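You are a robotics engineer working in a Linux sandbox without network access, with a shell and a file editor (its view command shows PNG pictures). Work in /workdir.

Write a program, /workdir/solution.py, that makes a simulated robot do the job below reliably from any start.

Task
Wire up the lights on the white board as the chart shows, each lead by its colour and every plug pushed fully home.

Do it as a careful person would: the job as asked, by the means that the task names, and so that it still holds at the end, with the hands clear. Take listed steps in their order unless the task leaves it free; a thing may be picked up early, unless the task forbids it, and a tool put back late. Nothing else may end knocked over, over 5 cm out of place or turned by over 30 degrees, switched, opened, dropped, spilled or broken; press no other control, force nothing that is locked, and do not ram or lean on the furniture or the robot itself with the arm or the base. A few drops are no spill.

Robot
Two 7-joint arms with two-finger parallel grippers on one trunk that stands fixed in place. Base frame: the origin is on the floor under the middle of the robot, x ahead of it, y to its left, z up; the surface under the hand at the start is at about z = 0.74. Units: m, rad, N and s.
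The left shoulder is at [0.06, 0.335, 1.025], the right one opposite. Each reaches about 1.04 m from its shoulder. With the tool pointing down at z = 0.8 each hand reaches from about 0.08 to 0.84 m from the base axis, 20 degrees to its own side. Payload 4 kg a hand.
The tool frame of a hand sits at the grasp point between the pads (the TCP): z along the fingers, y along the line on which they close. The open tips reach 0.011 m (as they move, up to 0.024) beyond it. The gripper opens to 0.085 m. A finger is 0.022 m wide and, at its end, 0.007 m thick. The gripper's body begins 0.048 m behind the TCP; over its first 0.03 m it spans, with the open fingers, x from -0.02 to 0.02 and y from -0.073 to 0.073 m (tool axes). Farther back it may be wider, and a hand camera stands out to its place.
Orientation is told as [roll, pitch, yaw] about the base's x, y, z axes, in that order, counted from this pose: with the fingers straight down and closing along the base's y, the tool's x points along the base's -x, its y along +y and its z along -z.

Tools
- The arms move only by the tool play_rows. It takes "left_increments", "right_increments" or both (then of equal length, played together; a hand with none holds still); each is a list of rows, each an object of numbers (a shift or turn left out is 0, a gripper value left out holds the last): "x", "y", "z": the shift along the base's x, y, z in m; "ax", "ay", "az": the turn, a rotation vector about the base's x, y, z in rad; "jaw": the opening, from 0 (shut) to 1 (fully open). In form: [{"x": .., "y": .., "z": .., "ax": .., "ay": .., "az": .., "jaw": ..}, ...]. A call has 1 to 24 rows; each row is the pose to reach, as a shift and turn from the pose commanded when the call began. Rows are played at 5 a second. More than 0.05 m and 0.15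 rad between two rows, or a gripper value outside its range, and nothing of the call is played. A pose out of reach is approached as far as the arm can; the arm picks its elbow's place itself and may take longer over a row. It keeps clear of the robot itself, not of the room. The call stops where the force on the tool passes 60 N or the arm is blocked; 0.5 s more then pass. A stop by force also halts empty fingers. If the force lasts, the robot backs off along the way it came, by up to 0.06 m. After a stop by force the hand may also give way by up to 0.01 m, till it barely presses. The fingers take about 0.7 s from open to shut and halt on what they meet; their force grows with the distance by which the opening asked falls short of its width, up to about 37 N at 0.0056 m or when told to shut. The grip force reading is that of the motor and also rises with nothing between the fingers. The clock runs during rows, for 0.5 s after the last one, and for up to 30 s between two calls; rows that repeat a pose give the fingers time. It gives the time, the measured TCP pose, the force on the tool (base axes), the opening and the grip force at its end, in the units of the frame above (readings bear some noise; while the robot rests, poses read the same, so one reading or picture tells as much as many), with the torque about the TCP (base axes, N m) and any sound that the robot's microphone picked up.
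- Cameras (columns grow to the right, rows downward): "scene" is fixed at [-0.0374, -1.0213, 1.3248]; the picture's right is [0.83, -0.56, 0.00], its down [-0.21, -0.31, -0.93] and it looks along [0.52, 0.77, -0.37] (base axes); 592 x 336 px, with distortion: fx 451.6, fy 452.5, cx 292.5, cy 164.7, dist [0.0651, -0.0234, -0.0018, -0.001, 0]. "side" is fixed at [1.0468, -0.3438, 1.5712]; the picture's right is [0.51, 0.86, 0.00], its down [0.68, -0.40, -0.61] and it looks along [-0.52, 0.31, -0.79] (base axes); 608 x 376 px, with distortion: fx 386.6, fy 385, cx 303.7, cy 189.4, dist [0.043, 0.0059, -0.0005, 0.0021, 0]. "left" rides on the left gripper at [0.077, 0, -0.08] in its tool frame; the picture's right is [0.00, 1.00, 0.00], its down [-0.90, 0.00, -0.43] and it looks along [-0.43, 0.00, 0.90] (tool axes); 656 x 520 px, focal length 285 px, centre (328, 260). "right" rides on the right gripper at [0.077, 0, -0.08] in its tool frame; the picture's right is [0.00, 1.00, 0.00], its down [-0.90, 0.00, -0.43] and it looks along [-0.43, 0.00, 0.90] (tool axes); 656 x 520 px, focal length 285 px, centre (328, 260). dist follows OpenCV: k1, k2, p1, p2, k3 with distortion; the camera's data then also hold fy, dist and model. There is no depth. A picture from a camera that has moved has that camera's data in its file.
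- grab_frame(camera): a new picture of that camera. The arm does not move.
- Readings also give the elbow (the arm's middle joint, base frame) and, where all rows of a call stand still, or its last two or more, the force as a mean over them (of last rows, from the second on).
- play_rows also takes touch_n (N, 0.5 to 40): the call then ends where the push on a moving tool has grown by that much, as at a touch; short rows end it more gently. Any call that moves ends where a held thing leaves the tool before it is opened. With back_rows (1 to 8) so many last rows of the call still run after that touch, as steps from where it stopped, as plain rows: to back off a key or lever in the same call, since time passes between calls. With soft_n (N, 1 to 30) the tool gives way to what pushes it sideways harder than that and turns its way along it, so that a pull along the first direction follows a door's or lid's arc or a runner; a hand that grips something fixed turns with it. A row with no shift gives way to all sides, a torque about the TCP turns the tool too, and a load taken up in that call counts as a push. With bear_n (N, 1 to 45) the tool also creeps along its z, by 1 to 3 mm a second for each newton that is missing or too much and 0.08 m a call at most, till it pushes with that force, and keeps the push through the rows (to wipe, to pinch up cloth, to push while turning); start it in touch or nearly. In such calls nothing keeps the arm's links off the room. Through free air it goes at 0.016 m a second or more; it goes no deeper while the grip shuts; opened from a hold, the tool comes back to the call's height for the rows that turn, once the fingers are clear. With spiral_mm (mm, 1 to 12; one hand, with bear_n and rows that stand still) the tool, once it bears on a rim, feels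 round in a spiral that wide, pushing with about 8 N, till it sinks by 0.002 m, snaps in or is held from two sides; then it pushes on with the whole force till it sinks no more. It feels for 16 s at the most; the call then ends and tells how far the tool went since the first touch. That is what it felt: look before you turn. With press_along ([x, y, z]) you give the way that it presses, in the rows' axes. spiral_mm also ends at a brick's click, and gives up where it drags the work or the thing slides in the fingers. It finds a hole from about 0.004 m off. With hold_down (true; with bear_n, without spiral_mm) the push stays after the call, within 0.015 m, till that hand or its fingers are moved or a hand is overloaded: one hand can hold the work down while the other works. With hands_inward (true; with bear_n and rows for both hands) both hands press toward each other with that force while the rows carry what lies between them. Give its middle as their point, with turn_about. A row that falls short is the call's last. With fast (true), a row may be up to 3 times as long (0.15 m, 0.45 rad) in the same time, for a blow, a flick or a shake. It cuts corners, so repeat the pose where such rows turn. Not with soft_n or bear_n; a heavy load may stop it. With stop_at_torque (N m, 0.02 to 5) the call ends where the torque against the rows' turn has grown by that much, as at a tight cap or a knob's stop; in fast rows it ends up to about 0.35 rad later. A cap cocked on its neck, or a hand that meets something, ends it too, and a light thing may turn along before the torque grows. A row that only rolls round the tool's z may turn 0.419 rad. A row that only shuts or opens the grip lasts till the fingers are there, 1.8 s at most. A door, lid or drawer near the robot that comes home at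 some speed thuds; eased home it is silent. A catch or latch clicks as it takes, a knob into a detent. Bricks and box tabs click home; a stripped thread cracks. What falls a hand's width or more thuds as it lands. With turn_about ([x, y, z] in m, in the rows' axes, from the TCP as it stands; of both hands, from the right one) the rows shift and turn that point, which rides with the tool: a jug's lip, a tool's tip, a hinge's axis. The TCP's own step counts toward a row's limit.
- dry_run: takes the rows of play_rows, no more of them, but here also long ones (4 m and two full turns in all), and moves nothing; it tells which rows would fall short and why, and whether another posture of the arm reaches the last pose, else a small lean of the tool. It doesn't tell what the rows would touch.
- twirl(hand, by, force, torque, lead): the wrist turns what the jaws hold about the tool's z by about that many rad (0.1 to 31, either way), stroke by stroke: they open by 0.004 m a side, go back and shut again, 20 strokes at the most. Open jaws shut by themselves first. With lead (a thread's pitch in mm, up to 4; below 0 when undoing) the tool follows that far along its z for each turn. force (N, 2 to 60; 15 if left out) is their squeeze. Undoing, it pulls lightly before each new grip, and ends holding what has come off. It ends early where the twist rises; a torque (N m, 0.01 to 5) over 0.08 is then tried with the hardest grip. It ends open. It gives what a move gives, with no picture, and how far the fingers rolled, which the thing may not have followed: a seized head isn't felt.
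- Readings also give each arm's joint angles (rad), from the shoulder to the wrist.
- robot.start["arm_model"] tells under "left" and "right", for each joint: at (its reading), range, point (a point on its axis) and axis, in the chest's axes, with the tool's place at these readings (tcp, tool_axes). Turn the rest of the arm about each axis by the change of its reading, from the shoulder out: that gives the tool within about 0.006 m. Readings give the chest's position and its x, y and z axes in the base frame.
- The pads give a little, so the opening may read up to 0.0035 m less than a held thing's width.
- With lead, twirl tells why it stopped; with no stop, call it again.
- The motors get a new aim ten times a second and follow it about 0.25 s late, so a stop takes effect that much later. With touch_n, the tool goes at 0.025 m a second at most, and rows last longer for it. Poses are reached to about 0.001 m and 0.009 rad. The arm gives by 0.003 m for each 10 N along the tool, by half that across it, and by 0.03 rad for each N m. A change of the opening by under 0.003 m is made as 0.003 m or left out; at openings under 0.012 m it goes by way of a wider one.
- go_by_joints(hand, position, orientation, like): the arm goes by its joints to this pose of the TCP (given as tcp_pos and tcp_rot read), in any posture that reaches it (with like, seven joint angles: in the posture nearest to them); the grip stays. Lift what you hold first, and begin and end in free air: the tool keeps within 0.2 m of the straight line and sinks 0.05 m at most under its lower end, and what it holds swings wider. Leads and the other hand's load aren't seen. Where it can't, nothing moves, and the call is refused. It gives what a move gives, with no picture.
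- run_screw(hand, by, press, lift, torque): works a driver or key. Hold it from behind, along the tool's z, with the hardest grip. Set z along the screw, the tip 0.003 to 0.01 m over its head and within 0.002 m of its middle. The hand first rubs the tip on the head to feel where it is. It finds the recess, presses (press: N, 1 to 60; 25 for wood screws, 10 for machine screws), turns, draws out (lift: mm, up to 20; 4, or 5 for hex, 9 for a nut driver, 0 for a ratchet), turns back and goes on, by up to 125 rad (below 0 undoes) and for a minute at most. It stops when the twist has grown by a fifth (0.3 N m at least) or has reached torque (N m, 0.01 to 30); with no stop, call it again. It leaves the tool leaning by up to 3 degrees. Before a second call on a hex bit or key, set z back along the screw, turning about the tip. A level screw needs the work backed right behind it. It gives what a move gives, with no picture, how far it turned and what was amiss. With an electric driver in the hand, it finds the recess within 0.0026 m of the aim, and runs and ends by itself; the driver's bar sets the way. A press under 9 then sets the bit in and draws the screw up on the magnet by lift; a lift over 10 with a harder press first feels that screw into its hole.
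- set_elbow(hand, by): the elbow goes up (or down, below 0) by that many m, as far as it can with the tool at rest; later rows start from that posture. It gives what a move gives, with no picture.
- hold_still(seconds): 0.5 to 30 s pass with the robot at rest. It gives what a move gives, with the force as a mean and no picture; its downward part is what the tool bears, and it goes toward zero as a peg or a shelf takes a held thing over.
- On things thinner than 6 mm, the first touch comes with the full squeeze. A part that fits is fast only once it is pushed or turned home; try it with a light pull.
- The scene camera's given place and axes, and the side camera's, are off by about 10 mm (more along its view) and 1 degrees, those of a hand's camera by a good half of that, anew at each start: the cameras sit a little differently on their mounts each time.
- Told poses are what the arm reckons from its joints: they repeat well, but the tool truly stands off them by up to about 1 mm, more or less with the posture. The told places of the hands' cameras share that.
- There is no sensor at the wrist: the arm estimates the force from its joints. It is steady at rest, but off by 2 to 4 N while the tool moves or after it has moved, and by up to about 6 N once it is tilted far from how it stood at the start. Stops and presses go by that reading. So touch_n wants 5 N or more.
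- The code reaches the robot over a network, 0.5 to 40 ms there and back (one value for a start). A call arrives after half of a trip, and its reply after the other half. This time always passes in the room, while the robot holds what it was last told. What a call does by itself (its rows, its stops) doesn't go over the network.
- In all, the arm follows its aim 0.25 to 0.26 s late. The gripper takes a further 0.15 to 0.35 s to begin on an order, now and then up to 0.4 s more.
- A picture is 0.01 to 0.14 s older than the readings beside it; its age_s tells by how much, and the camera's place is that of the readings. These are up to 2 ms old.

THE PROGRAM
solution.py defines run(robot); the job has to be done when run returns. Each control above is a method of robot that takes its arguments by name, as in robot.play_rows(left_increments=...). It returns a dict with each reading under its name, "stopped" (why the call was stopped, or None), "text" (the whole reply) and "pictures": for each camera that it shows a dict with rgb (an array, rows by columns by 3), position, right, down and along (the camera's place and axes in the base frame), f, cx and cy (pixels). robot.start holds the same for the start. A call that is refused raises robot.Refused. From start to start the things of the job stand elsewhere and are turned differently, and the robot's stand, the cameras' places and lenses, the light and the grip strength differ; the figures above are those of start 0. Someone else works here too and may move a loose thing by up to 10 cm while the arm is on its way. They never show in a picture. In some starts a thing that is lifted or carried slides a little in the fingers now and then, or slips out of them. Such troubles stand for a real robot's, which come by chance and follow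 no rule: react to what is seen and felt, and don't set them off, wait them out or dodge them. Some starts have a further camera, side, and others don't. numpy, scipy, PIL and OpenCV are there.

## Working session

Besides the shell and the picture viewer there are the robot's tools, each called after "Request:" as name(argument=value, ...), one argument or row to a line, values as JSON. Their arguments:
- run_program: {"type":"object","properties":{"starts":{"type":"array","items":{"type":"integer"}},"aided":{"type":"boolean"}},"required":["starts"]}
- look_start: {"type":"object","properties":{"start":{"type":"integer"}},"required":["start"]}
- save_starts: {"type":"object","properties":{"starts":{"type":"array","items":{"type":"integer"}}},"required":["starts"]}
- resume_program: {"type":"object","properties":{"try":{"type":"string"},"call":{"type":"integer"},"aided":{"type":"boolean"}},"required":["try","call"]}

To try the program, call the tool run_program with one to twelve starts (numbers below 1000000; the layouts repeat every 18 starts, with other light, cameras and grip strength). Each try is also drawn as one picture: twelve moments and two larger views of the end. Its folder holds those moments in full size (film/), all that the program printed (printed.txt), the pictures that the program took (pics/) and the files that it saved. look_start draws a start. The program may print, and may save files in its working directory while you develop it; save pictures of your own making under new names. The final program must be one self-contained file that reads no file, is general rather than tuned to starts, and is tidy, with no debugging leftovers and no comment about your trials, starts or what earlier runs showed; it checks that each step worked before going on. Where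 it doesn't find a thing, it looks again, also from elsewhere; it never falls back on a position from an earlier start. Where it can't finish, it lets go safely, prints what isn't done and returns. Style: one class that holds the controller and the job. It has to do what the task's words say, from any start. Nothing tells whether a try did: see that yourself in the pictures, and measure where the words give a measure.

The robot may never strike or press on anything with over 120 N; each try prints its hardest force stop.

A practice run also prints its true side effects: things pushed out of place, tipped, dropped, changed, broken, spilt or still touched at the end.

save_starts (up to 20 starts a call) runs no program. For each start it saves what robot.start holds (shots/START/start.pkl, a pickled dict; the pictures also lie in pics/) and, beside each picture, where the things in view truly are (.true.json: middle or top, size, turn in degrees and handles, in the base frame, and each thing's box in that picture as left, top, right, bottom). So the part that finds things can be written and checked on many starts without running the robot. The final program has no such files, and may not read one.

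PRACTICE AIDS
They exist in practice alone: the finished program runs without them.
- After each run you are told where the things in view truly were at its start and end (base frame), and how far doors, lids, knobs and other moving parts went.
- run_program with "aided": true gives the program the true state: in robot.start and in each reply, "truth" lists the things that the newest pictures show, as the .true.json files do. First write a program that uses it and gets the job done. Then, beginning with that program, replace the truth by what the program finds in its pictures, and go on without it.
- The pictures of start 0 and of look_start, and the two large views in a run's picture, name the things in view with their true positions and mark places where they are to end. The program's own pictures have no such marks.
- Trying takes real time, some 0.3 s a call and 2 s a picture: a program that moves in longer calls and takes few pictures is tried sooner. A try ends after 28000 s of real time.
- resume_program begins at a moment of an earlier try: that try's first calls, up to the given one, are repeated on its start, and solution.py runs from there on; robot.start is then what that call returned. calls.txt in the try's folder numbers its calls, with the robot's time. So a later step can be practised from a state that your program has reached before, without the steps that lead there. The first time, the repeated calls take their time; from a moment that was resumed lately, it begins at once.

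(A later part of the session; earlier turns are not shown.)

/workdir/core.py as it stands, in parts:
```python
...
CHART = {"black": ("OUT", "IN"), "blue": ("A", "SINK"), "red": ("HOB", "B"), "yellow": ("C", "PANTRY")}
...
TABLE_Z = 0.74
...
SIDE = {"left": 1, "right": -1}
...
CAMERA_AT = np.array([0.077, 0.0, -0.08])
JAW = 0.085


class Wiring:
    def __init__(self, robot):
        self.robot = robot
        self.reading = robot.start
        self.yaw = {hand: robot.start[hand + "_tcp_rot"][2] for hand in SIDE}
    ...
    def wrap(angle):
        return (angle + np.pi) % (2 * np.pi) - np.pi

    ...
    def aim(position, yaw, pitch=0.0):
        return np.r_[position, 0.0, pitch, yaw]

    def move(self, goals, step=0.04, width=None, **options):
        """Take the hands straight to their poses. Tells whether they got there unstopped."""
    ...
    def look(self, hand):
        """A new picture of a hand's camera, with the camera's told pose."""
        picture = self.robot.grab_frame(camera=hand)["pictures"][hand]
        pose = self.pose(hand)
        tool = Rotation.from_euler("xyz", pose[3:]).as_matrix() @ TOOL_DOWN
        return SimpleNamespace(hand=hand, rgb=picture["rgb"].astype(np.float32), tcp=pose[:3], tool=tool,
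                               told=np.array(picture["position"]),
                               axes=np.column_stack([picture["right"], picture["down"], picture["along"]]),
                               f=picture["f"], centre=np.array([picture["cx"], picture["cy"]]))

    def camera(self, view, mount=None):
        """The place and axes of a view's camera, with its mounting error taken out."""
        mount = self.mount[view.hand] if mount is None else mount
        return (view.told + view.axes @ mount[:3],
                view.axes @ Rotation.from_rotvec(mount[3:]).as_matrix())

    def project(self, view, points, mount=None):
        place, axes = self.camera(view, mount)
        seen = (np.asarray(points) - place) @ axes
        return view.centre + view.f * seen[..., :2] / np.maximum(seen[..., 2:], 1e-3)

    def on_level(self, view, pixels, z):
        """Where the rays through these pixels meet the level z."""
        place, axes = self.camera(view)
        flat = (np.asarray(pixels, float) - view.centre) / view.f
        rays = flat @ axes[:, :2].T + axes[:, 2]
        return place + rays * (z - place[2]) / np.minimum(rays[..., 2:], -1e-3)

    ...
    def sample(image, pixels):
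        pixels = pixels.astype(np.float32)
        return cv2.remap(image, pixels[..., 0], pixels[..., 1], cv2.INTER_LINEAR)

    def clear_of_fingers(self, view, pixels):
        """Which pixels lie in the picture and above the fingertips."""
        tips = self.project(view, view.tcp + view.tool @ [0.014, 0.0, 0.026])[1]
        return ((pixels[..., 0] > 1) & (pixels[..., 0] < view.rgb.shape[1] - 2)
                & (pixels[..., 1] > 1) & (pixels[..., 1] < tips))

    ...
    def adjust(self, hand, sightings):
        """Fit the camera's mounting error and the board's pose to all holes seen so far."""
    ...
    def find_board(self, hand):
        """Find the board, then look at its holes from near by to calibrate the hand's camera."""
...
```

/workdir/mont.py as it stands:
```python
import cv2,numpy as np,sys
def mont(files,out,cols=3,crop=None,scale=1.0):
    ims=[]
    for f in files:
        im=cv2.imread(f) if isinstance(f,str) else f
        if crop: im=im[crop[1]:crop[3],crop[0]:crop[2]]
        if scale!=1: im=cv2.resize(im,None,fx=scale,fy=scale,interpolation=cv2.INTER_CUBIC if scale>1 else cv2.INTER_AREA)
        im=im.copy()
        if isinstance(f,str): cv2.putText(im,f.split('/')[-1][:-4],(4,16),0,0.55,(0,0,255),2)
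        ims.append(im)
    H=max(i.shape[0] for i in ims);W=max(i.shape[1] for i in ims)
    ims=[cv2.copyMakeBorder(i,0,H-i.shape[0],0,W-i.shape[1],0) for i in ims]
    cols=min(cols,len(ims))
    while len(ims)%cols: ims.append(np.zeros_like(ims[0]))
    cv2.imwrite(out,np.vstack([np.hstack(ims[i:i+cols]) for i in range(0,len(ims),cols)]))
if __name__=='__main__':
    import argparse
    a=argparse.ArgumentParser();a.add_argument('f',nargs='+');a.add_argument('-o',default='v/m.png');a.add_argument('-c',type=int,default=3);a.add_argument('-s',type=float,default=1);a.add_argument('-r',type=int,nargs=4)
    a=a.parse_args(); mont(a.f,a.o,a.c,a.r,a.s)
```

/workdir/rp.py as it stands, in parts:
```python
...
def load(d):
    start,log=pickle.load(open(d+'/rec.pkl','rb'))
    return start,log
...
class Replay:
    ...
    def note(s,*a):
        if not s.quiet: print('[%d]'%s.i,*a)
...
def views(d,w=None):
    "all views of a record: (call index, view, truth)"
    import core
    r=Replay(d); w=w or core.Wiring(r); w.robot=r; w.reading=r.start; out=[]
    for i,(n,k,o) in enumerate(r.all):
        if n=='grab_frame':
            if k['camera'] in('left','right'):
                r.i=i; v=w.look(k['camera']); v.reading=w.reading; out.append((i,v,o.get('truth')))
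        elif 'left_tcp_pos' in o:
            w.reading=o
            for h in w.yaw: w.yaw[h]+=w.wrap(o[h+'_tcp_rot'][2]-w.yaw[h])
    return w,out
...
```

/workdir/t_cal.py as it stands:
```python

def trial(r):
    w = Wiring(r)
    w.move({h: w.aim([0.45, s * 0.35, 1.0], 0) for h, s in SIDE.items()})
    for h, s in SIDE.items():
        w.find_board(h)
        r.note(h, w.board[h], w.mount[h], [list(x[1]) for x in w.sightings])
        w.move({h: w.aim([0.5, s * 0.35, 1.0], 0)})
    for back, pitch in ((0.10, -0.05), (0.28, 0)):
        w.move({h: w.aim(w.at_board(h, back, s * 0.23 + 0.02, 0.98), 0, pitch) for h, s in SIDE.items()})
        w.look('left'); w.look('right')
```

Request:
run_program(
  starts=[0,1,3,5,8,11],
  aided=true,
)

```text
start 0: the program ran to its end; ended at 42 s after 37 calls; force stops 0; side effects: none; picture: runs/007_start0/film.png
truly, at the start (base frame, m): black lead middle [0.657, -0.121, 0.743]; black plug middle [0.653, 0.131, 0.746], turned 40.0 degrees; black plug middle [0.661, -0.372, 0.746], turned -162.0 degrees; blue lead middle [0.514, -0.147, 0.743]; blue plug middle [0.462, 0.1, 0.746], turned -119.0 degrees; blue plug middle [0.566, -0.393, 0.746], turned -125.0 degrees; red lead middle [0.631, -0.001, 0.744]; red plug middle [0.607, 0.249, 0.746], turned 170.0 degrees; red plug middle [0.647, -0.251, 0.746], turned -14.0 degrees; yellow lead middle [0.612, 0.053, 0.743]; yellow plug middle [0.652, 0.299, 0.746], turned -131.0 degrees; yellow plug middle [0.569, -0.193, 0.746], turned -94.0 degrees
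truly, at the end (base frame, m): black lead middle [0.657, -0.121, 0.743]; black plug middle [0.653, 0.131, 0.746], turned 40.0 degrees; black plug middle [0.661, -0.372, 0.746], turned -162.0 degrees; blue lead middle [0.514, -0.147, 0.743]; blue plug middle [0.462, 0.1, 0.746], turned -119.0 degrees; blue plug middle [0.566, -0.393, 0.746], turned -125.0 degrees; red lead middle [0.631, -0.001, 0.744]; red plug middle [0.607, 0.249, 0.746], turned 170.0 degrees; red plug middle [0.647, -0.251, 0.746], turned -14.0 degrees; yellow lead middle [0.612, 0.053, 0.743]; yellow plug middle [0.652, 0.299, 0.746], turned -131.0 degrees; yellow plug middle [0.569, -0.193, 0.746], turned -94.0 degrees

start 1: the program ran to its end; ended at 40 s after 37 calls; force stops 0; side effects: none; picture: runs/007_start1/film.png
truly, at the start (base frame, m): black lead middle [0.563, -0.03, 0.743]; black plug middle [0.538, 0.221, 0.746], turned -37.0 degrees; black plug middle [0.587, -0.28, 0.746], turned -134.0 degrees; blue lead middle [0.482, -0.097, 0.744]; blue plug middle [0.503, 0.149, 0.746], turned -136.0 degrees; blue plug middle [0.498, -0.347, 0.746], turned -80.0 degrees; red lead middle [0.582, 0.048, 0.743]; red plug middle [0.59, 0.3, 0.746], turned -133.0 degrees; red plug middle [0.574, -0.203, 0.746], turned -92.0 degrees; yellow lead middle [0.465, 0.088, 0.743]; yellow plug middle [0.472, 0.335, 0.746], turned 0.0 degrees; yellow plug middle [0.536, -0.148, 0.746], turned 109.0 degrees
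truly, at the end (base frame, m): black lead middle [0.563, -0.03, 0.743]; black plug middle [0.538, 0.221, 0.746], turned -37.0 degrees; black plug middle [0.587, -0.28, 0.746], turned -134.0 degrees; blue lead middle [0.482, -0.097, 0.744]; blue plug middle [0.503, 0.149, 0.746], turned -136.0 degrees; blue plug middle [0.498, -0.347, 0.746], turned -80.0 degrees; red lead middle [0.582, 0.048, 0.743]; red plug middle [0.59, 0.3, 0.746], turned -133.0 degrees; red plug middle [0.574, -0.203, 0.746], turned -92.0 degrees; yellow lead middle [0.465, 0.088, 0.743]; yellow plug middle [0.472, 0.335, 0.746], turned 0.0 degrees; yellow plug middle [0.536, -0.148, 0.746], turned 109.0 degrees

start 3: the program ran to its end; ended at 37 s after 37 calls; force stops 0; side effects: none; picture: runs/007_start3/film.png
truly, at the start (base frame, m): black lead middle [0.564, -0.15, 0.743]; black plug middle [0.554, 0.102, 0.746], turned 66.0 degrees; black plug middle [0.572, -0.402, 0.746], turned 121.0 degrees; blue lead middle [0.466, -0.071, 0.743]; blue plug middle [0.419, 0.177, 0.746], turned -120.0 degrees; blue plug middle [0.513, -0.318, 0.746], turned -126.0 degrees; red lead middle [0.586, 0.011, 0.743]; red plug middle [0.586, 0.258, 0.746], turned -72.0 degrees; red plug middle [0.585, -0.236, 0.746], turned 14.0 degrees; yellow lead middle [0.597, 0.086, 0.744]; yellow plug middle [0.608, 0.338, 0.746], turned 97.0 degrees; yellow plug middle [0.586, -0.165, 0.746], turned 164.0 degrees
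truly, at the end (base frame, m): black lead middle [0.564, -0.15, 0.743]; black plug middle [0.554, 0.102, 0.746], turned 66.0 degrees; black plug middle [0.572, -0.402, 0.746], turned 121.0 degrees; blue lead middle [0.466, -0.071, 0.743]; blue plug middle [0.419, 0.177, 0.746], turned -120.0 degrees; blue plug middle [0.513, -0.318, 0.746], turned -126.0 degrees; red lead middle [0.586, 0.011, 0.743]; red plug middle [0.586, 0.258, 0.746], turned -72.0 degrees; red plug middle [0.585, -0.236, 0.746], turned 14.0 degrees; yellow lead middle [0.597, 0.086, 0.744]; yellow plug middle [0.608, 0.338, 0.746], turned 97.0 degrees; yellow plug middle [0.586, -0.165, 0.746], turned 164.0 degrees

start 5: the program ran to its end; ended at 41 s after 37 calls; force stops 0; side effects: none; picture: runs/007_start5/film.png
truly, at the start (base frame, m): black lead middle [0.603, 0.07, 0.744]; black plug middle [0.648, 0.317, 0.746], turned 30.0 degrees; black plug middle [0.552, -0.176, 0.746], turned -124.0 degrees; blue lead middle [0.604, 0.0, 0.744]; blue plug middle [0.617, 0.246, 0.746], turned -105.0 degrees; blue plug middle [0.632, -0.249, 0.746], turned 11.0 degrees; red lead middle [0.665, 0.141, 0.743]; red plug middle [0.654, 0.393, 0.746], turned -166.0 degrees; red plug middle [0.677, -0.11, 0.746], turned 116.0 degrees; yellow lead middle [0.605, 0.071, 0.743]; yellow plug middle [0.597, 0.32, 0.746], turned 140.0 degrees; yellow plug middle [0.594, -0.178, 0.746], turned 102.0 degrees
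truly, at the end (base frame, m): black lead middle [0.603, 0.07, 0.744]; black plug middle [0.648, 0.317, 0.746], turned 30.0 degrees; black plug middle [0.552, -0.176, 0.746], turned -124.0 degrees; blue lead middle [0.604, 0.0, 0.744]; blue plug middle [0.617, 0.246, 0.746], turned -105.0 degrees; blue plug middle [0.632, -0.249, 0.746], turned 11.0 degrees; red lead middle [0.665, 0.141, 0.743]; red plug middle [0.654, 0.393, 0.746], turned -166.0 degrees; red plug middle [0.677, -0.11, 0.746], turned 116.0 degrees; yellow lead middle [0.605, 0.071, 0.743]; yellow plug middle [0.597, 0.32, 0.746], turned 140.0 degrees; yellow plug middle [0.594, -0.178, 0.746], turned 102.0 degrees

start 8: the program ran to its end; ended at 44 s after 37 calls; force stops 0; side effects: none; picture: runs/007_start8/film.png
truly, at the start (base frame, m): black lead middle [0.658, 0.043, 0.743]; black plug middle [0.663, 0.295, 0.746], turned -25.0 degrees; black plug middle [0.652, -0.209, 0.746], turned -151.0 degrees; blue lead middle [0.551, 0.135, 0.743]; blue plug middle [0.59, 0.384, 0.746], turned -139.0 degrees; blue plug middle [0.512, -0.114, 0.746], turned -146.0 degrees; red lead middle [0.679, 0.182, 0.743]; red plug middle [0.673, 0.434, 0.746], turned -135.0 degrees; red plug middle [0.685, -0.069, 0.746], turned -88.0 degrees; yellow lead middle [0.577, 0.063, 0.743]; yellow plug middle [0.622, 0.311, 0.746], turned -130.0 degrees; yellow plug middle [0.532, -0.184, 0.746], turned -56.0 degrees
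truly, at the end (base frame, m): black lead middle [0.658, 0.043, 0.743]; black plug middle [0.663, 0.295, 0.746], turned -25.0 degrees; black plug middle [0.652, -0.209, 0.746], turned -151.0 degrees; blue lead middle [0.551, 0.135, 0.743]; blue plug middle [0.59, 0.384, 0.746], turned -139.0 degrees; blue plug middle [0.512, -0.114, 0.746], turned -146.0 degrees; red lead middle [0.679, 0.182, 0.743]; red plug middle [0.673, 0.434, 0.746], turned -135.0 degrees; red plug middle [0.685, -0.069, 0.746], turned -88.0 degrees; yellow lead middle [0.577, 0.063, 0.743]; yellow plug middle [0.622, 0.311, 0.746], turned -130.0 degrees; yellow plug middle [0.532, -0.184, 0.746], turned -56.0 degrees

start 11: the program ran to its end; ended at 38 s after 37 calls; force stops 0; side effects: none; picture: runs/007_start11/film.png
truly, at the start (base frame, m): black lead middle [0.558, -0.101, 0.743]; black plug middle [0.554, 0.144, 0.748], turned -161.0 degrees; black plug middle [0.527, -0.349, 0.746], turned -13.0 degrees; blue lead middle [0.476, 0.003, 0.743]; blue plug middle [0.486, 0.255, 0.746], turned -133.0 degrees; blue plug middle [0.466, -0.248, 0.746], turned -139.0 degrees; red lead middle [0.534, -0.032, 0.744]; red plug middle [0.545, 0.218, 0.746], turned 100.0 degrees; red plug middle [0.507, -0.278, 0.746], turned -108.0 degrees; yellow lead middle [0.555, 0.073, 0.744]; yellow plug middle [0.602, 0.318, 0.746], turned -107.0 degrees; yellow plug middle [0.495, -0.169, 0.746], turned -152.0 degrees; wiring chart middle [0.874, -0.117, 0.873], turned -89.0 degrees
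truly, at the end (base frame, m): black lead middle [0.558, -0.101, 0.743]; black plug middle [0.554, 0.144, 0.748], turned -161.0 degrees; black plug middle [0.527, -0.349, 0.746], turned -13.0 degrees; blue lead middle [0.476, 0.003, 0.743]; blue plug middle [0.486, 0.255, 0.746], turned -133.0 degrees; blue plug middle [0.466, -0.248, 0.746], turned -139.0 degrees; red lead middle [0.534, -0.032, 0.744]; red plug middle [0.545, 0.218, 0.746], turned 100.0 degrees; red plug middle [0.507, -0.278, 0.746], turned -108.0 degrees; yellow lead middle [0.555, 0.073, 0.744]; yellow plug middle [0.602, 0.318, 0.746], turned -107.0 degrees; yellow plug middle [0.495, -0.169, 0.746], turned -152.0 degrees
```

```bash
cd /workdir; cat > d2.py <<'E'
from rp import *
import core
exec(open('t_cal.py').read().replace('Wiring','core.Wiring').replace('SIDE','core.SIDE').replace("r.note(h, w.board[h], w.mount[h], [list(x[1]) for x in w.sightings])","r.note(h, w.board[h], w.mount[h], [len(x[1]) for x in w.sightings], round(w.adjust(h,w.sightings),3))"))
orig=core.Wiring.look
for mode in (0,1):
    def look(self,hand):
        v=orig(self,hand)
        if mode: v.told=v.tcp+v.tool@core.CAMERA_AT
        return v
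    core.Wiring.look=look
    print('mode',mode)
    for s in (0,1,3,5,8,11): trial(Replay(f'runs/007_start{s}'))
E
time python3 d2.py
```

```text
mode 0
[15] left [ 0.6843 -0.0738  0.0015] [ 0.0056 -0.0016 -0.001   0.0066 -0.0017  0.0062] [6, 6, 4, 4, 2, 3, 2] 0.319
[30] right [ 0.6838 -0.0725  0.0007] [ 0.0018  0.0002 -0.0044 -0.0066  0.0005  0.0055] [7, 6, 4, 4, 2, 3, 3] 0.275
[15] left [ 0.6341 -0.0238  0.0003] [ 0.0045  0.0009 -0.0052  0.0124  0.0071 -0.0007] [6, 6, 4, 4, 2, 3, 3] 0.816
[30] right [ 0.6336 -0.0241 -0.0016] [ 0.0073 -0.0022  0.0125  0.0046  0.0115 -0.0031] [6, 6, 4, 4, 2, 3, 3] 0.471
[15] left [ 0.6341 -0.0741  0.0002] [ 0.0048  0.0005 -0.0018 -0.005   0.0077  0.0083] [5, 6, 4, 4, 2, 3, 2] 0.421
[30] right [ 0.6346 -0.0743 -0.0002] [-0.0073  0.0043 -0.0008 -0.0137  0.002  -0.0027] [6, 6, 4, 4, 2, 3, 2] 0.373
[15] left [0.735  0.0786 0.0035] [-0.0003  0.0028  0.0036  0.0002 -0.0115 -0.0033] [6, 6, 4, 4, 4, 5, 3] 0.295
[30] right [0.7354 0.0758 0.0013] [-0.0013  0.0023 -0.0044  0.0089  0.007  -0.0061] [6, 6, 4, 5, 2, 3, 3] 0.324
[15] left [0.7348 0.0766 0.0032] [ 0.0023  0.0009  0.0051  0.0028 -0.0043 -0.001 ] [7, 6, 4, 4, 2, 3, 2] 0.59
[30] right [0.7352 0.0758 0.0016] [-0.0034 -0.0026 -0.0037 -0.0008  0.0021 -0.0031] [6, 6, 4, 4, 2, 3, 3] 0.604
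[15] left [ 0.6349 -0.024  -0.0012] [ 0.0039 -0.0028  0.0119 -0.0077  0.0063 -0.0008] [6, 6, 4, 4, 2, 3, 2] 0.455
[30] right [ 0.6336 -0.0239 -0.0012] [-0.0033  0.0054 -0.0102 -0.0015  0.0061 -0.0001] [6, 6, 5, 4, 2, 3, 3] 0.367
mode 1
[15] left [ 0.6844 -0.0739  0.0013] [ 0.0057 -0.0019 -0.0002  0.0069 -0.0019  0.0063] [6, 6, 4, 4, 2, 3, 2] 0.31
[30] right [ 0.6847 -0.0738  0.0008] [ 0.0018  0.0006 -0.0045 -0.0072  0.0005  0.0054] [7, 6, 4, 4, 2, 3, 3] 0.287
[15] left [ 0.6341 -0.0238  0.0002] [ 0.0046  0.0006 -0.0048  0.0124  0.0071 -0.0007] [6, 6, 4, 4, 2, 3, 3] 0.733
[30] right [ 0.6344 -0.0239 -0.0006] [ 0.0072 -0.002   0.0125  0.0046  0.0121 -0.0038] [6, 6, 4, 4, 2, 3, 3] 0.496
[15] left [ 0.6345 -0.0742  0.0013] [ 0.0046  0.0003 -0.0013 -0.005   0.0083  0.0075] [5, 6, 4, 4, 2, 3, 2] 0.348
[30] right [ 0.635  -0.0735  0.0008] [-0.0074  0.0044 -0.001  -0.0141  0.0027 -0.0035] [6, 6, 4, 4, 2, 3, 2] 0.37
[15] left [0.7341 0.0785 0.0024] [-0.0003  0.002   0.0037  0.0006 -0.0121 -0.0026] [6, 6, 4, 4, 4, 5, 2] 0.295
[30] right [0.7345 0.0761 0.0018] [-0.0012  0.0024 -0.0045  0.0089  0.0072 -0.0063] [6, 6, 4, 5, 2, 3, 3] 0.317
[15] left [0.7346 0.0768 0.0033] [ 0.0024  0.0002  0.0054  0.0026 -0.0044 -0.0011] [7, 6, 4, 4, 2, 3, 2] 0.567
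[30] right [0.7347 0.077  0.0018] [-0.0034 -0.0025 -0.0037 -0.0012  0.0023 -0.0032] [6, 6, 4, 4, 2, 3, 3] 0.527
[15] left [ 0.6349 -0.0242 -0.0009] [ 0.0036 -0.0032  0.0123 -0.0074  0.0065 -0.001 ] [6, 6, 4, 4, 2, 3, 2] 0.487
[30] right [ 0.6341 -0.0247 -0.0012] [-0.0031  0.0057 -0.0103 -0.0003  0.0062 -0.0001] [6, 6, 5, 4, 2, 3, 3] 0.392
real	0m15.850s
user	0m15.769s
sys	0m0.243s
```

```bash
cd /workdir; sed -i 's/told=np.array(picture\["position"\]),/told=pose[:3] + tool @ CAMERA_AT,/' core.py; cat > d3.py <<'E'
from rp import *
st,L=load(sys.argv[1]); a,b=int(sys.argv[2]),int(sys.argv[3])
for i,(n,k,o) in enumerate(L):
    if not a<=i<b: continue
    if n=='grab_frame': print(i,'pic',k['camera']); continue
    if 'left_tcp_pos' not in o: print(i,n,str(o.get('text',o))[:150]); continue
    hs=[h for h in('left','right') if h+'_increments' in k or k.get('hand')==h]
    ex={x:v for x,v in o.items() if not x.startswith(('left','right','chest','text','truth','pic','clock','stopped'))}
    for h in hs: print(i,h[0],len(k.get(h+'_increments',[])),o[h+'_tcp_pos'],o[h+'_tcp_rot'],o[h+'_width'],o[h+'_contact_force'],o[h+'_joint angles'] if len(sys.argv)>4 else '',{x:v for x,v in k.items() if 'incr' not in x} or '',o['stopped'] or '',ex or '',o['clock'])
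E
python3 d3.py runs/007_start5 0 16 j | grep -v pic;  python3 d3.py runs/007_start8 7 16 j | grep -v pic
```

```text
0 l 7 [0.4499, 0.3501, 0.9998] [0.0, 0.0, 0.0] 0.0853 [1.4, 1.3, -0.2] [0.703, 0.339, 1.016, 1.756, -0.304, 1.216, -2.749]    2.0
0 r 7 [0.4497, -0.3498, 0.9998] [0.003, 0.001, 0.002] 0.0853 [-1.2, -0.6, 1.1] [-0.41, 0.278, -0.454, 1.719, 0.127, 1.175, 3.065]    2.0
1 l 7 [0.5198, 0.1196, 0.9309] [0.003, -0.445, 0.0] 0.0853 [0.9, 0.5, 0.1] [1.424, 0.682, 1.328, 1.946, -0.874, 0.7, -2.85]    3.9
3 l 5 [0.6999, 0.1311, 0.869] [0.0, -0.452, 0.003] 0.0853 [-0.1, 0.4, -0.4] [0.915, 0.965, 1.058, 1.468, -1.025, 0.789, -2.798]    5.5
5 l 2 [0.73, 0.0998, 0.8357] [-0.004, -0.604, 0.017] 0.0853 [-0.7, 0.0, -0.1] [0.956, 1.052, 1.009, 1.496, -1.197, 0.557, -2.742]    6.7
7 l 5 [0.7389, 0.0986, 0.83] [0.0, -0.14, 0.007] 0.0853 [0.6, 0.9, 0.3] [0.698, 1.415, 1.686, 0.773, -1.555, 1.623, -3.061]    9.1
9 l 5 [0.7368, 0.0988, 0.8307] [0.0, -0.142, 0.016] 0.0853 [1.5, 0.1, 0.5] [0.707, 1.424, 1.714, 0.792, -1.578, 1.634, -3.063]    9.9
11 l 12 [0.7357, 0.0988, 0.831] [-0.002, -0.14, 0.016] 0.0853 [1.3, 0.5, 1.1] [0.709, 1.424, 1.712, 0.798, -1.576, 1.635, -3.058]    10.8
13 l 6 [0.7343, 0.3181, 0.8351] [0.005, -0.302, 0.004] 0.0853 [0.7, 0.5, 0.3] [0.593, 1.415, 1.707, 1.314, -1.651, 1.511, -2.416]    13.4
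15 l 8 [0.4997, 0.3511, 1.0] [-0.003, -0.001, 0.003] 0.0853 [0.9, 0.1, 0.7] [0.764, 0.965, 1.812, 1.606, -0.949, 1.751, -2.171]    16.4
7 l 5 [0.7475, 0.095, 0.8299] [-0.003, -0.002, 0.005] 0.0851 [2.2, -1.3, 1.4] [0.319, 1.407, -0.515, 0.044, 0.51, 1.695, 2.796]    9.7
9 l 5 [0.6902, 0.1354, 0.8349] [0.0, -0.201, 0.605] 0.0851 [1.5, 0.1, -0.6] [0.215, 0.976, -0.377, 1.065, 0.55, 1.089, 1.869]    11.9
11 l 8 [0.6494, 0.1754, 0.8351] [0.002, 0.002, 1.513] 0.0851 [0.1, -1.4, -0.9] [0.122, 0.923, -0.288, 1.131, 0.251, 1.122, 1.22]    14.1
13 l 12 [0.7327, 0.316, 0.8346] [0.002, -0.302, -0.005] 0.0851 [-0.6, -1.7, 0.0] [-0.267, 0.941, -0.592, 1.276, 0.693, 0.805, 2.67]    17.2
15 l 8 [0.5006, 0.35, 0.9996] [0.001, 0.0, 0.0] 0.0851 [1.2, 0.8, -2.2] [-0.588, 0.478, -0.826, 1.552, 0.365, 1.271, 2.85]    19.6
```

```bash
cd /workdir; cat > d4.py <<'E'
from rp import *
import core
from types import SimpleNamespace as NS
from scipy.optimize import least_squares
for s in range(18):
    d=pickle.load(open(f'shots/{s}/start.pkl','rb')); print(s,np.round(d['left_joint angles'],1),np.round(d['right_joint angles'],1))
class R:
    start=pickle.load(open('shots/0/start.pkl','rb'))
    def grab_frame(s,camera): return s.o
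r=R(); w=core.Wiring(r)
w.mount={'left':np.array([0.0057,-0.0019,-0.0002,0.0069,-0.0019,0.0063]),'right':np.array([0.0018,0.0006,-0.0045,-0.0072,0.0005,0.0054])}
def V(run,i):
    h,o,l=pickle.load(open(run+'/log.pkl','rb'))[i]; r.o=o; w.reading=l; w.yaw[h]=l[h+'_tcp_rot'][2]; return w.look(h)
def rect(v,o,ex,ey,W,H,c):
    g=np.mgrid[-H//2:H//2,-W//2:W//2]*c
    im=w.sample(v.rgb,w.project(v,np.array(o)+g[1][...,None]*ex+g[0][...,None]*ey))[...,::-1].astype(np.uint8).copy()
    st=0.005 if c<0.0002 else 0.01
    for k in range(-20,21):
        x=int(W//2+k*st/c); y=int(H//2+k*st/c)
        cv2.line(im,(x,0),(x,25 if k else 60),(0,255,0)); cv2.line(im,(0,y),(25 if k else 60,y),(0,255,0)); cv2.line(im,(x,H-25),(x,H),(0,255,0))
    return im
a='runs/002_start0'
ims=[rect(V(a,5),(0.569,-0.193,0.746),np.array([0,1,0]),np.array([1,0,0]),700,300,0.0001),
rect(V(a,2),(0.569,-0.193,0.746),np.array([0,1,0]),np.array([1,0,0]),700,300,0.0001),
rect(V(a,5),(0.6845,-0.16,0.771),np.array([0,-1,0]),np.array([0,0,-1]),700,300,0.0003),
rect(V(a,12),(0.6845,0.175,0.771),np.array([0,-1,0]),np.array([0,0,-1]),700,300,0.0003),
rect(V(a,1),(0.6845,-0.35,0.758),np.array([0,1,0]),np.array([1,0,0]),700,300,0.0003),
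rect(V(a,9),(0.6845,0.25,0.758),np.array([0,1,0]),np.array([1,0,0]),700,300,0.0003)]
mont(ims,'v/m.png',2)
E
python3 d4.py
```

```text
0 [ 0.1  0.3 -0.5  1.4  0.1  1.5  2.6] [-0.7  0.6 -1.3  1.6  0.6  1.4  2.4]
1 [-0.4  0.5 -1.   1.4  0.4  1.5  2.5] [-0.7  0.5 -1.5  1.5  0.5  1.6  2.3]
2 [-0.1  0.3 -0.4  1.6  0.1  1.3  2.8] [-0.5  0.6 -1.2  1.5  0.6  1.4  2.4]
3 [ 0.2  0.4 -0.4  1.3  0.2  1.5  2.5] [-0.3  0.3 -0.9  1.5  0.2  1.4  2.6]
4 [-0.2  0.5 -0.8  1.3  0.4  1.5  2.5] [-0.4  0.6 -1.1  1.4  0.5  1.5  2.5]
5 [ 0.5  0.4  1.   1.4 -0.3  1.5 -2.7] [ 0.2  0.4 -0.5  1.4  0.2  1.4  2.5]
6 [-0.1  0.4 -0.5  1.5  0.2  1.3  2.8] [-0.3  0.6 -1.   1.4  0.5  1.4  2.5]
7 [-0.   0.3 -0.6  1.5  0.2  1.4  2.6] [-0.6  0.6 -1.4  1.5  0.6  1.5  2.4]
8 [-0.3  0.4 -0.7  1.5  0.3  1.3  2.7] [ 0.   0.4 -0.7  1.4  0.2  1.4  2.4]
9 [-0.4  0.4 -0.7  1.6  0.2  1.3  2.8] [ 0.1  0.6 -0.7  1.2  0.4  1.4  2.5]
10 [-0.1  0.3 -0.6  1.5  0.2  1.4  2.6] [-0.7  0.6 -1.5  1.5  0.6  1.5  2.4]
11 [-0.   0.2 -0.5  1.5  0.1  1.4  2.6] [-0.4  0.5 -1.   1.5  0.5  1.4  2.5]
12 [ 0.1  0.4 -0.6  1.4  0.2  1.4  2.4] [-0.6  0.6 -1.3  1.6  0.6  1.4  2.5]
13 [-0.4  0.7 -1.2  1.4  0.6  1.5  2.3] [-0.4  0.5 -1.   1.5  0.4  1.3  2.5]
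14 [-0.4  0.2 -0.6  1.5  0.1  1.5  2.9] [-0.   0.3 -0.7  1.5  0.2  1.4  2.5]
15 [-0.4  0.4 -1.   1.4  0.3  1.5  2.6] [-0.   0.3 -0.7  1.4  0.2  1.5  2.5]
16 [-0.3  0.6 -1.   1.4  0.5  1.5  2.4] [-0.4  0.3 -1.   1.4  0.3  1.6  2.5]
17 [-0.2  0.3 -0.4  1.5  0.1  1.3  2.9] [ 0.1  0.3 -0.6  1.3  0.2  1.6  2.5]
```

View /workdir/v/m.png

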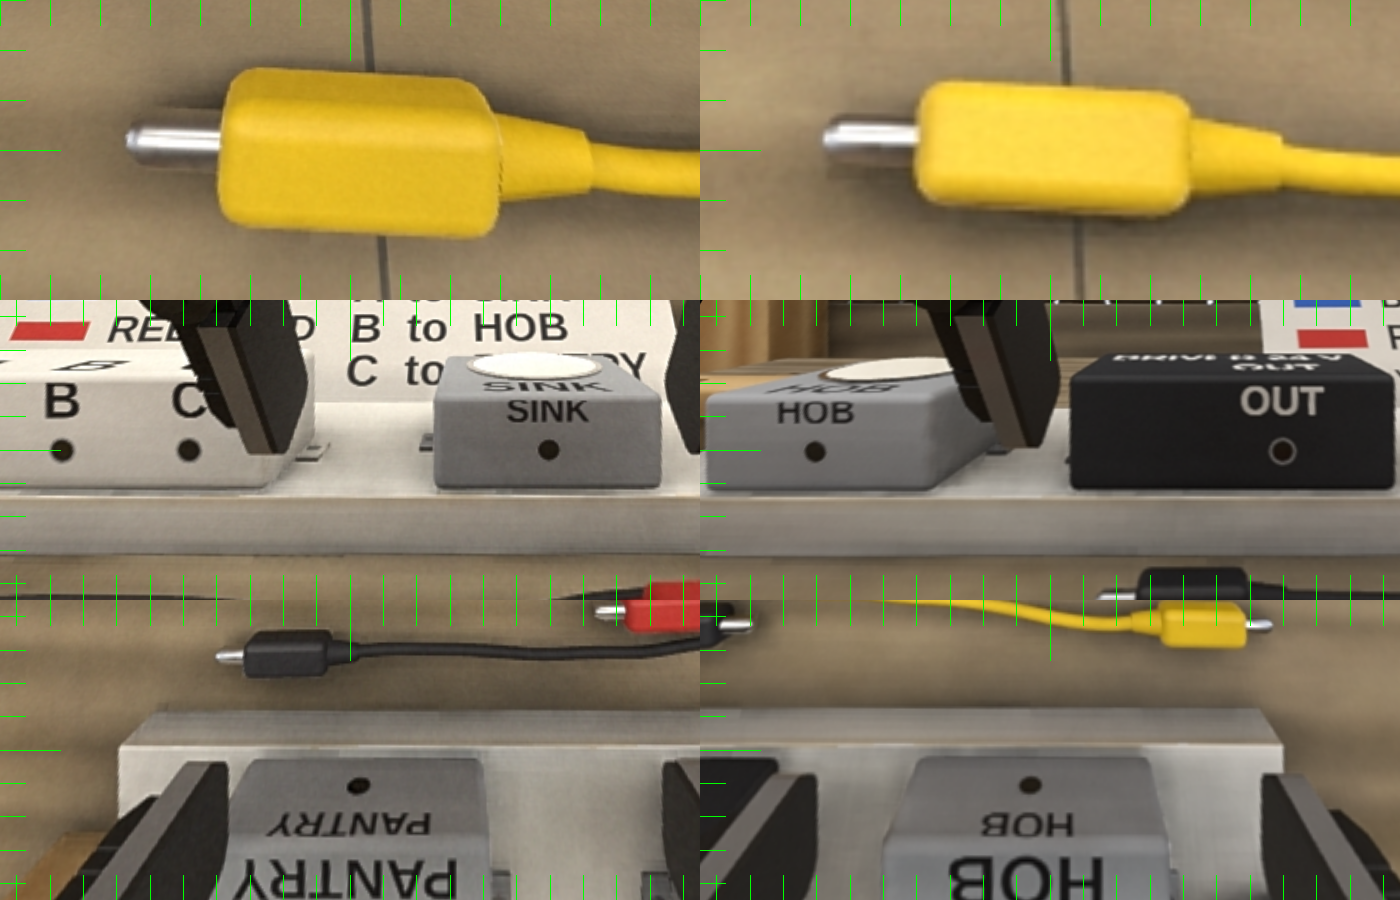

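```bash
cd /workdir; python3 - <<'E'
s=open('core.py').read()
s=s.replace('''JAW = 0.085
''','''JAW = 0.085
COLOURS = list(CHART)
BOARD_ENDS = (-0.35, 0.40)
# A plug, from the middle of its body: half its width, and where body, pin and sleeve end.
HALF, FRONT, PIN, SLEEVE = 0.006, 0.013, 0.0225, 0.023
LYING_Z = TABLE_Z + HALF
''')
s+='''
    def from_board(self, hand, points):
        """How far points lie before the sockets' faces, and how far left of socket B."""
        x, y, yaw = self.board[hand]
        dx, dy = points[..., 0] - x, points[..., 1] - y
        return -dx * np.cos(yaw) - dy * np.sin(yaw), dy * np.cos(yaw) - dx * np.sin(yaw)

    def off_board(self, hand, points):
        """How far points lie outside the board's outline."""
        back, left = self.from_board(hand, points)
        beyond = np.maximum(np.maximum(BOARD_ENDS[0] - left, left - BOARD_ENDS[1]), 0)
        return np.hypot(np.maximum(back, 0), beyond)

    # ------------------------------------------------------------------- leads

    def look_at_leads(self, hand):
        """A view with each pixel's share of each lead's colour and of the table's wood."""
        view = self.look(hand)
        light = np.log(cv2.GaussianBlur(view.rgb, (0, 0), 0.7) + 8)
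        grid = np.stack(np.meshgrid(np.arange(4, light.shape[1], 6), np.arange(4, light.shape[0], 6)), axis=-1)
        back, left = self.from_board(hand, self.on_level(view, grid, TABLE_Z))
        table = grid[self.clear_of_fingers(view, grid) & (back > 0.015) & (back < 0.42) & (np.abs(left) < 0.6)]
        light -= np.median(light[table[:, 1], table[:, 0]], axis=0) if len(table) > 50 else np.log([150, 130, 105])
        reddish, bluish = light[..., 0] - light[..., 1], light[..., 2] - light[..., 1]
        cold, dark = bluish - reddish, -light.mean(axis=2)

        def ramp(value, low, high):
            return np.clip((value - low) / (high - low), 0, 1)

        share = {"red": ramp(reddish, 0.17, 0.6), "blue": ramp(cold, 0.5, 0.85)}
        share["yellow"] = ramp(-bluish, 0.2, 0.7) * (1 - share["red"])
        share["black"] = (np.minimum(ramp(cold, 0.05, 0.19), ramp(dark, 0.15, 0.48))
                          * (1 - cv2.dilate(share["blue"], np.ones((5, 5)))))
        view.leads = np.dstack([share[colour] for colour in COLOURS]).astype(np.float32)
        view.wood = (1 - ramp(np.hypot(reddish, bluish), 0.1, 0.2)).astype(np.float32)
        return view

    @staticmethod
    def plug_axes(heading, tilt=0.0):
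        return Rotation.from_euler("yz", [tilt, heading]).as_matrix()

    @staticmethod
    def plug_parts():
        """Points whose hulls are a plug's rounded body, its sleeve and the start of its cord."""
        corners = np.array([(x, y, z) for x in (-1, 1) for y in (-1, 1) for z in (-1, 1)])
        body = np.vstack([corners * ([FRONT, HALF, HALF] - np.array(cut))
                          for cut in ((0, 0.0015, 0.0015), (0.0015, 0, 0.0015), (0.0015, 0.0015, 0), [0.0007] * 3)])
        angles = np.arange(12) * np.pi / 6

        def ring(x, radius):
            return np.column_stack([np.full(12, x), radius * np.cos(angles), radius * np.sin(angles)])

        return (body, np.vstack([ring(-FRONT, 0.0042), ring(-SLEEVE, 0.003)]),
                np.vstack([ring(-SLEEVE, 0.003), ring(-SLEEVE - 0.01, 0.006)]))

    def outlines(self, view, place, heading, cell, half):
        """The parts of a plug as the view shows them, drawn on the plug's level round its place."""
        drawn = []
        for part in self.plug_parts():
            points = self.on_level(view, self.project(view, place + part @ self.plug_axes(heading).T), place[2])
            hull = cv2.convexHull(np.round(((points - place)[:, :2] / cell + half) * 16).astype(np.int32))
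            drawn.append(cv2.fillConvexPoly(np.zeros((2 * half + 1,) * 2, np.uint8), hull, 1, shift=4))
        return drawn

    def level_grid(self, middle, cell, half):
        offsets = np.arange(-half, half + 1) * cell
        return middle + np.dstack(np.meshgrid(offsets, offsets) + (np.zeros((len(offsets),) * 2),))

    def match_plug(self, view, colour, place, headings, reach, cell):
        """The plug outline that fits best within reach of a place: its score, place and heading."""
        half = round(0.032 / cell)
        grid = self.level_grid(place, cell, half + round(reach / cell))
        shares = self.sample(view.leads, self.project(view, grid))
        own = shares[..., COLOURS.index(colour)]
        own = np.minimum(own + 0.45 * (shares.sum(axis=2) - own), 1)
        margin = cv2.getStructuringElement(cv2.MORPH_ELLIPSE, (2 * round(0.003 / cell) + 1,) * 2)
        best = None
        for heading in headings:
            body, sleeve, cord = self.outlines(view, place, heading, cell, half)
            inside = body | sleeve
            around = cv2.dilate(inside, margin) & (1 - (inside | cord))
            pattern = (inside / inside.sum() - around / around.sum()).astype(np.float32)
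            _, score, _, (column, row) = cv2.minMaxLoc(cv2.matchTemplate(own, pattern, cv2.TM_CCORR))
            if best is None or score > best.score:
                best = SimpleNamespace(colour=colour, score=score, place=grid[row + half, column + half],
                                       heading=self.wrap(heading))
        return best

    def find_plug(self, view, colour, place, reach):
        plug = self.match_plug(view, colour, place, np.arange(24) * np.pi / 12, reach, 0.001)
        turns = np.radians(np.arange(-10, 11, 2))
        return max((self.match_plug(view, colour, plug.place, plug.heading + flip + turns, 0.004, 0.0004)
                    for flip in (0, np.pi)), key=lambda found: found.score)

    def map_table(self, views):
        """The table from above in millimetre cells, each from the view that looks at it most steeply."""
        x, y = self.board["left"][:2]
        corner = np.array([x - 0.5, y - 0.7, TABLE_Z + 0.003])
        grid = corner + np.dstack(np.meshgrid(np.arange(600), np.arange(1400), indexing="ij")
                                  + (np.zeros((600, 1400)),)) * 0.001
        table = SimpleNamespace(grid=grid, leads=np.zeros((600, 1400, 4), np.float32),
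                                wood=np.zeros((600, 1400), np.float32), source=np.full((600, 1400), -1))
        steepest = np.full((600, 1400), np.inf)
        for index, view in enumerate(views):
            pixels = self.project(view, grid)
            slant = np.linalg.norm(grid - self.camera(view)[0], axis=2)
            better = self.clear_of_fingers(view, pixels) & (slant < steepest) & (self.off_board(view.hand, grid) > 0.003)
            steepest[better], table.source[better] = slant[better], index
            table.leads[better] = self.sample(view.leads, pixels)[better]
            table.wood[better] = self.sample(view.wood, pixels)[better]
        table.plugs, table.pieces = {}, {}
        for index, colour in enumerate(COLOURS):
            share = table.leads[..., index]
            thick = cv2.GaussianBlur(share, (0, 0), 4)
            peaks = np.argwhere((thick > 0.55) & (thick >= cv2.dilate(thick, np.ones((21, 21))))
                                & (cv2.blur(table.wood, (51, 51)) > 0.3))
            found = [self.find_plug(views[table.source[i, j]], colour, np.r_[grid[i, j, :2], LYING_Z], 0.01)
                     for i, j in peaks[np.argsort(-thick[tuple(peaks.T)])][:6] if table.source[i, j] >= 0]
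            table.plugs[colour] = []
            for plug in sorted(found, key=lambda p: -p.score):
                if plug.score > 0.45 and all(np.linalg.norm(plug.place - p.place) > 0.012 for p in table.plugs[colour]):
                    table.plugs[colour].append(plug)
            stats = cv2.connectedComponentsWithStats(cv2.dilate((share > 0.4).astype(np.uint8), np.ones((2, 2))))[2][1:]
            table.pieces[colour] = int(((stats[:, 4] > 120) & (stats[:, 4] < 6000)).sum())
        return table
'''
open('core.py','w').write(s)
E
cat > d5.py <<'E'
from rp import *
import core,time
def paint(t):
    C=np.array([[0,0,0],[255,60,0],[0,0,255],[0,220,255]],np.float32)
    bg=(255-t.wood[...,None]*np.array([70,40,20]))*(t.source>=0)[...,None]+(t.source<0)[...,None]*128
    a=t.leads.sum(2,keepdims=True).clip(0,1)
    im=(bg*(1-a)+t.leads@C).clip(0,255).astype(np.uint8).copy()
    for c,P in t.plugs.items():
        for p in P:
            q=(p.place-t.grid[0,0])[:2]*1000; e=q+35*np.array([np.cos(p.heading),np.sin(p.heading)])
            cv2.line(im,(int(q[1]),int(q[0])),(int(e[1]),int(e[0])),(0,160,0),2); cv2.putText(im,'%.2f'%p.score,(int(q[1]),int(q[0])-12),0,0.6,(0,100,0),2)
    return im
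def cmp(p,T):
    c=min([x for x in T if x['name']==p.colour+' plug'],key=lambda x:np.linalg.norm(x['centre']-p.place))
    L=[x for x in T if x['name']==p.colour+' lead']
    e=min(L[0]['corners'],key=lambda q:np.linalg.norm(np.array(q)-c['centre'])); d=np.array(c['centre'])-e
    return '%s %.2f (%.1f,%.1f|%.0f)'%(p.colour[:3],p.score,*((p.place-c['centre'])[:2]*1000),np.degrees(core.Wiring.wrap(p.heading-np.arctan2(d[1],d[0]))))
if __name__=='__main__':
  ims=[]
  for s in (0,1,3,5,8,11):
    r=Replay(f'runs/007_start{s}'); w=core.Wiring(r)
    w.move({h: w.aim([0.45, s * 0.35, 1.0], 0) for h, s in core.SIDE.items()})
    for h,sg in core.SIDE.items():
        w.find_board(h); w.move({h: w.aim([0.5, sg * 0.35, 1.0], 0)})
    V=[];T=[]
    for k in range(2):
        w.move({h: w.aim([0.45, s * 0.35, 1.0], 0) for h, s in core.SIDE.items()})
        for h in core.SIDE: V.append(w.look_at_leads(h)); T+=r.log[-1][2]['truth']
    t0=time.time(); t=w.map_table(V); print(s,round(time.time()-t0,1),t.pieces,' '.join(cmp(p,T) for P in t.plugs.values() for p in P))
    ims.append(paint(t)[:540])
  mont(ims,'v/m.png',2,None,0.65)
E
python3 d5.py
```

```text
0 1.1 {'black': 8, 'blue': 1, 'red': 1, 'yellow': 2} bla 0.69 (1.8,-0.1|0) blu 0.87 (-0.0,-0.5|-3) blu 0.86 (0.2,-1.3|-0) red 0.85 (-0.2,-0.9|-2) red 0.82 (-0.0,0.1|-1) yel 0.85 (0.4,1.1|1) yel 0.83 (-0.6,-1.1|3)
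1 1.0 {'black': 9, 'blue': 1, 'red': 1, 'yellow': 2} bla 0.68 (-0.1,0.4|2) bla 0.63 (-392.9,61.0|-11) bla 0.62 (-392.9,94.0|-9) bla 0.57 (94.9,427.4|-74) bla 0.46 (-343.3,-112.8|1) blu 0.87 (0.1,0.2|2) blu 0.86 (-0.9,-0.8|2) red 0.85 (-0.9,-0.4|1) red 0.84 (0.7,0.8|1) yel 0.86 (-0.5,-1.0|0) yel 0.85 (-0.3,0.6|-1)
3 1.0 {'black': 9, 'blue': 1, 'red': 3, 'yellow': 1} bla 0.68 (0.9,-0.2|-1) bla 0.66 (-357.3,-244.8|3) bla 0.60 (-0.9,-0.2|1) bla 0.51 (-361.9,29.8|-12) bla 0.50 (-361.5,-38.0|-170) bla 0.47 (-360.7,63.2|8) blu 0.89 (-0.1,-0.8|0) blu 0.86 (1.7,0.2|-0) red 0.85 (-0.5,-0.8|-2) red 0.85 (1.3,0.8|-0) yel 0.83 (-0.9,-1.6|2) yel 0.75 (2.1,1.8|2)
5 0.9 {'black': 6, 'blue': 1, 'red': 1, 'yellow': 4} bla 0.65 (-353.9,-52.5|13) bla 0.65 (-354.3,-129.1|-165) bla 0.64 (-2.5,2.1|5) blu 0.87 (-0.9,2.3|-1) blu 0.86 (0.1,0.5|-1) red 0.87 (-1.9,1.9|1) red 0.85 (0.1,-0.1|-1) yel 0.88 (-1.5,2.1|1) yel 0.87 (0.5,0.5|0)
8 0.9 {'black': 4, 'blue': 1, 'red': 1, 'yellow': 1} bla 0.74 (0.0,1.2|3) bla 0.61 (1.8,0.8|-3) bla 0.56 (-368.6,-29.2|9) bla 0.53 (-369.2,-105.6|-166) blu 0.89 (-0.8,-0.2|2) blu 0.87 (0.0,-0.0|2) red 0.87 (-0.8,0.8|2) red 0.84 (-1.0,0.8|-1) yel 0.88 (-1.0,-0.2|-2) yel 0.86 (0.6,0.2|-3)
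11 0.9 {'black': 9, 'blue': 1, 'red': 2, 'yellow': 2} bla 0.74 (-0.5,-0.8|-0) bla 0.74 (0.5,-0.8|-2) bla 0.56 (107.3,-305.0|75) bla 0.46 (-332.3,234.6|-0) blu 0.88 (0.3,-0.2|1) blu 0.88 (-0.9,-0.8|1) red 0.86 (-0.1,-0.8|3) red 0.85 (-0.7,-0.6|1) yel 0.85 (-0.3,0.2|-0) yel 0.83 (-0.1,-0.8|-0)
```

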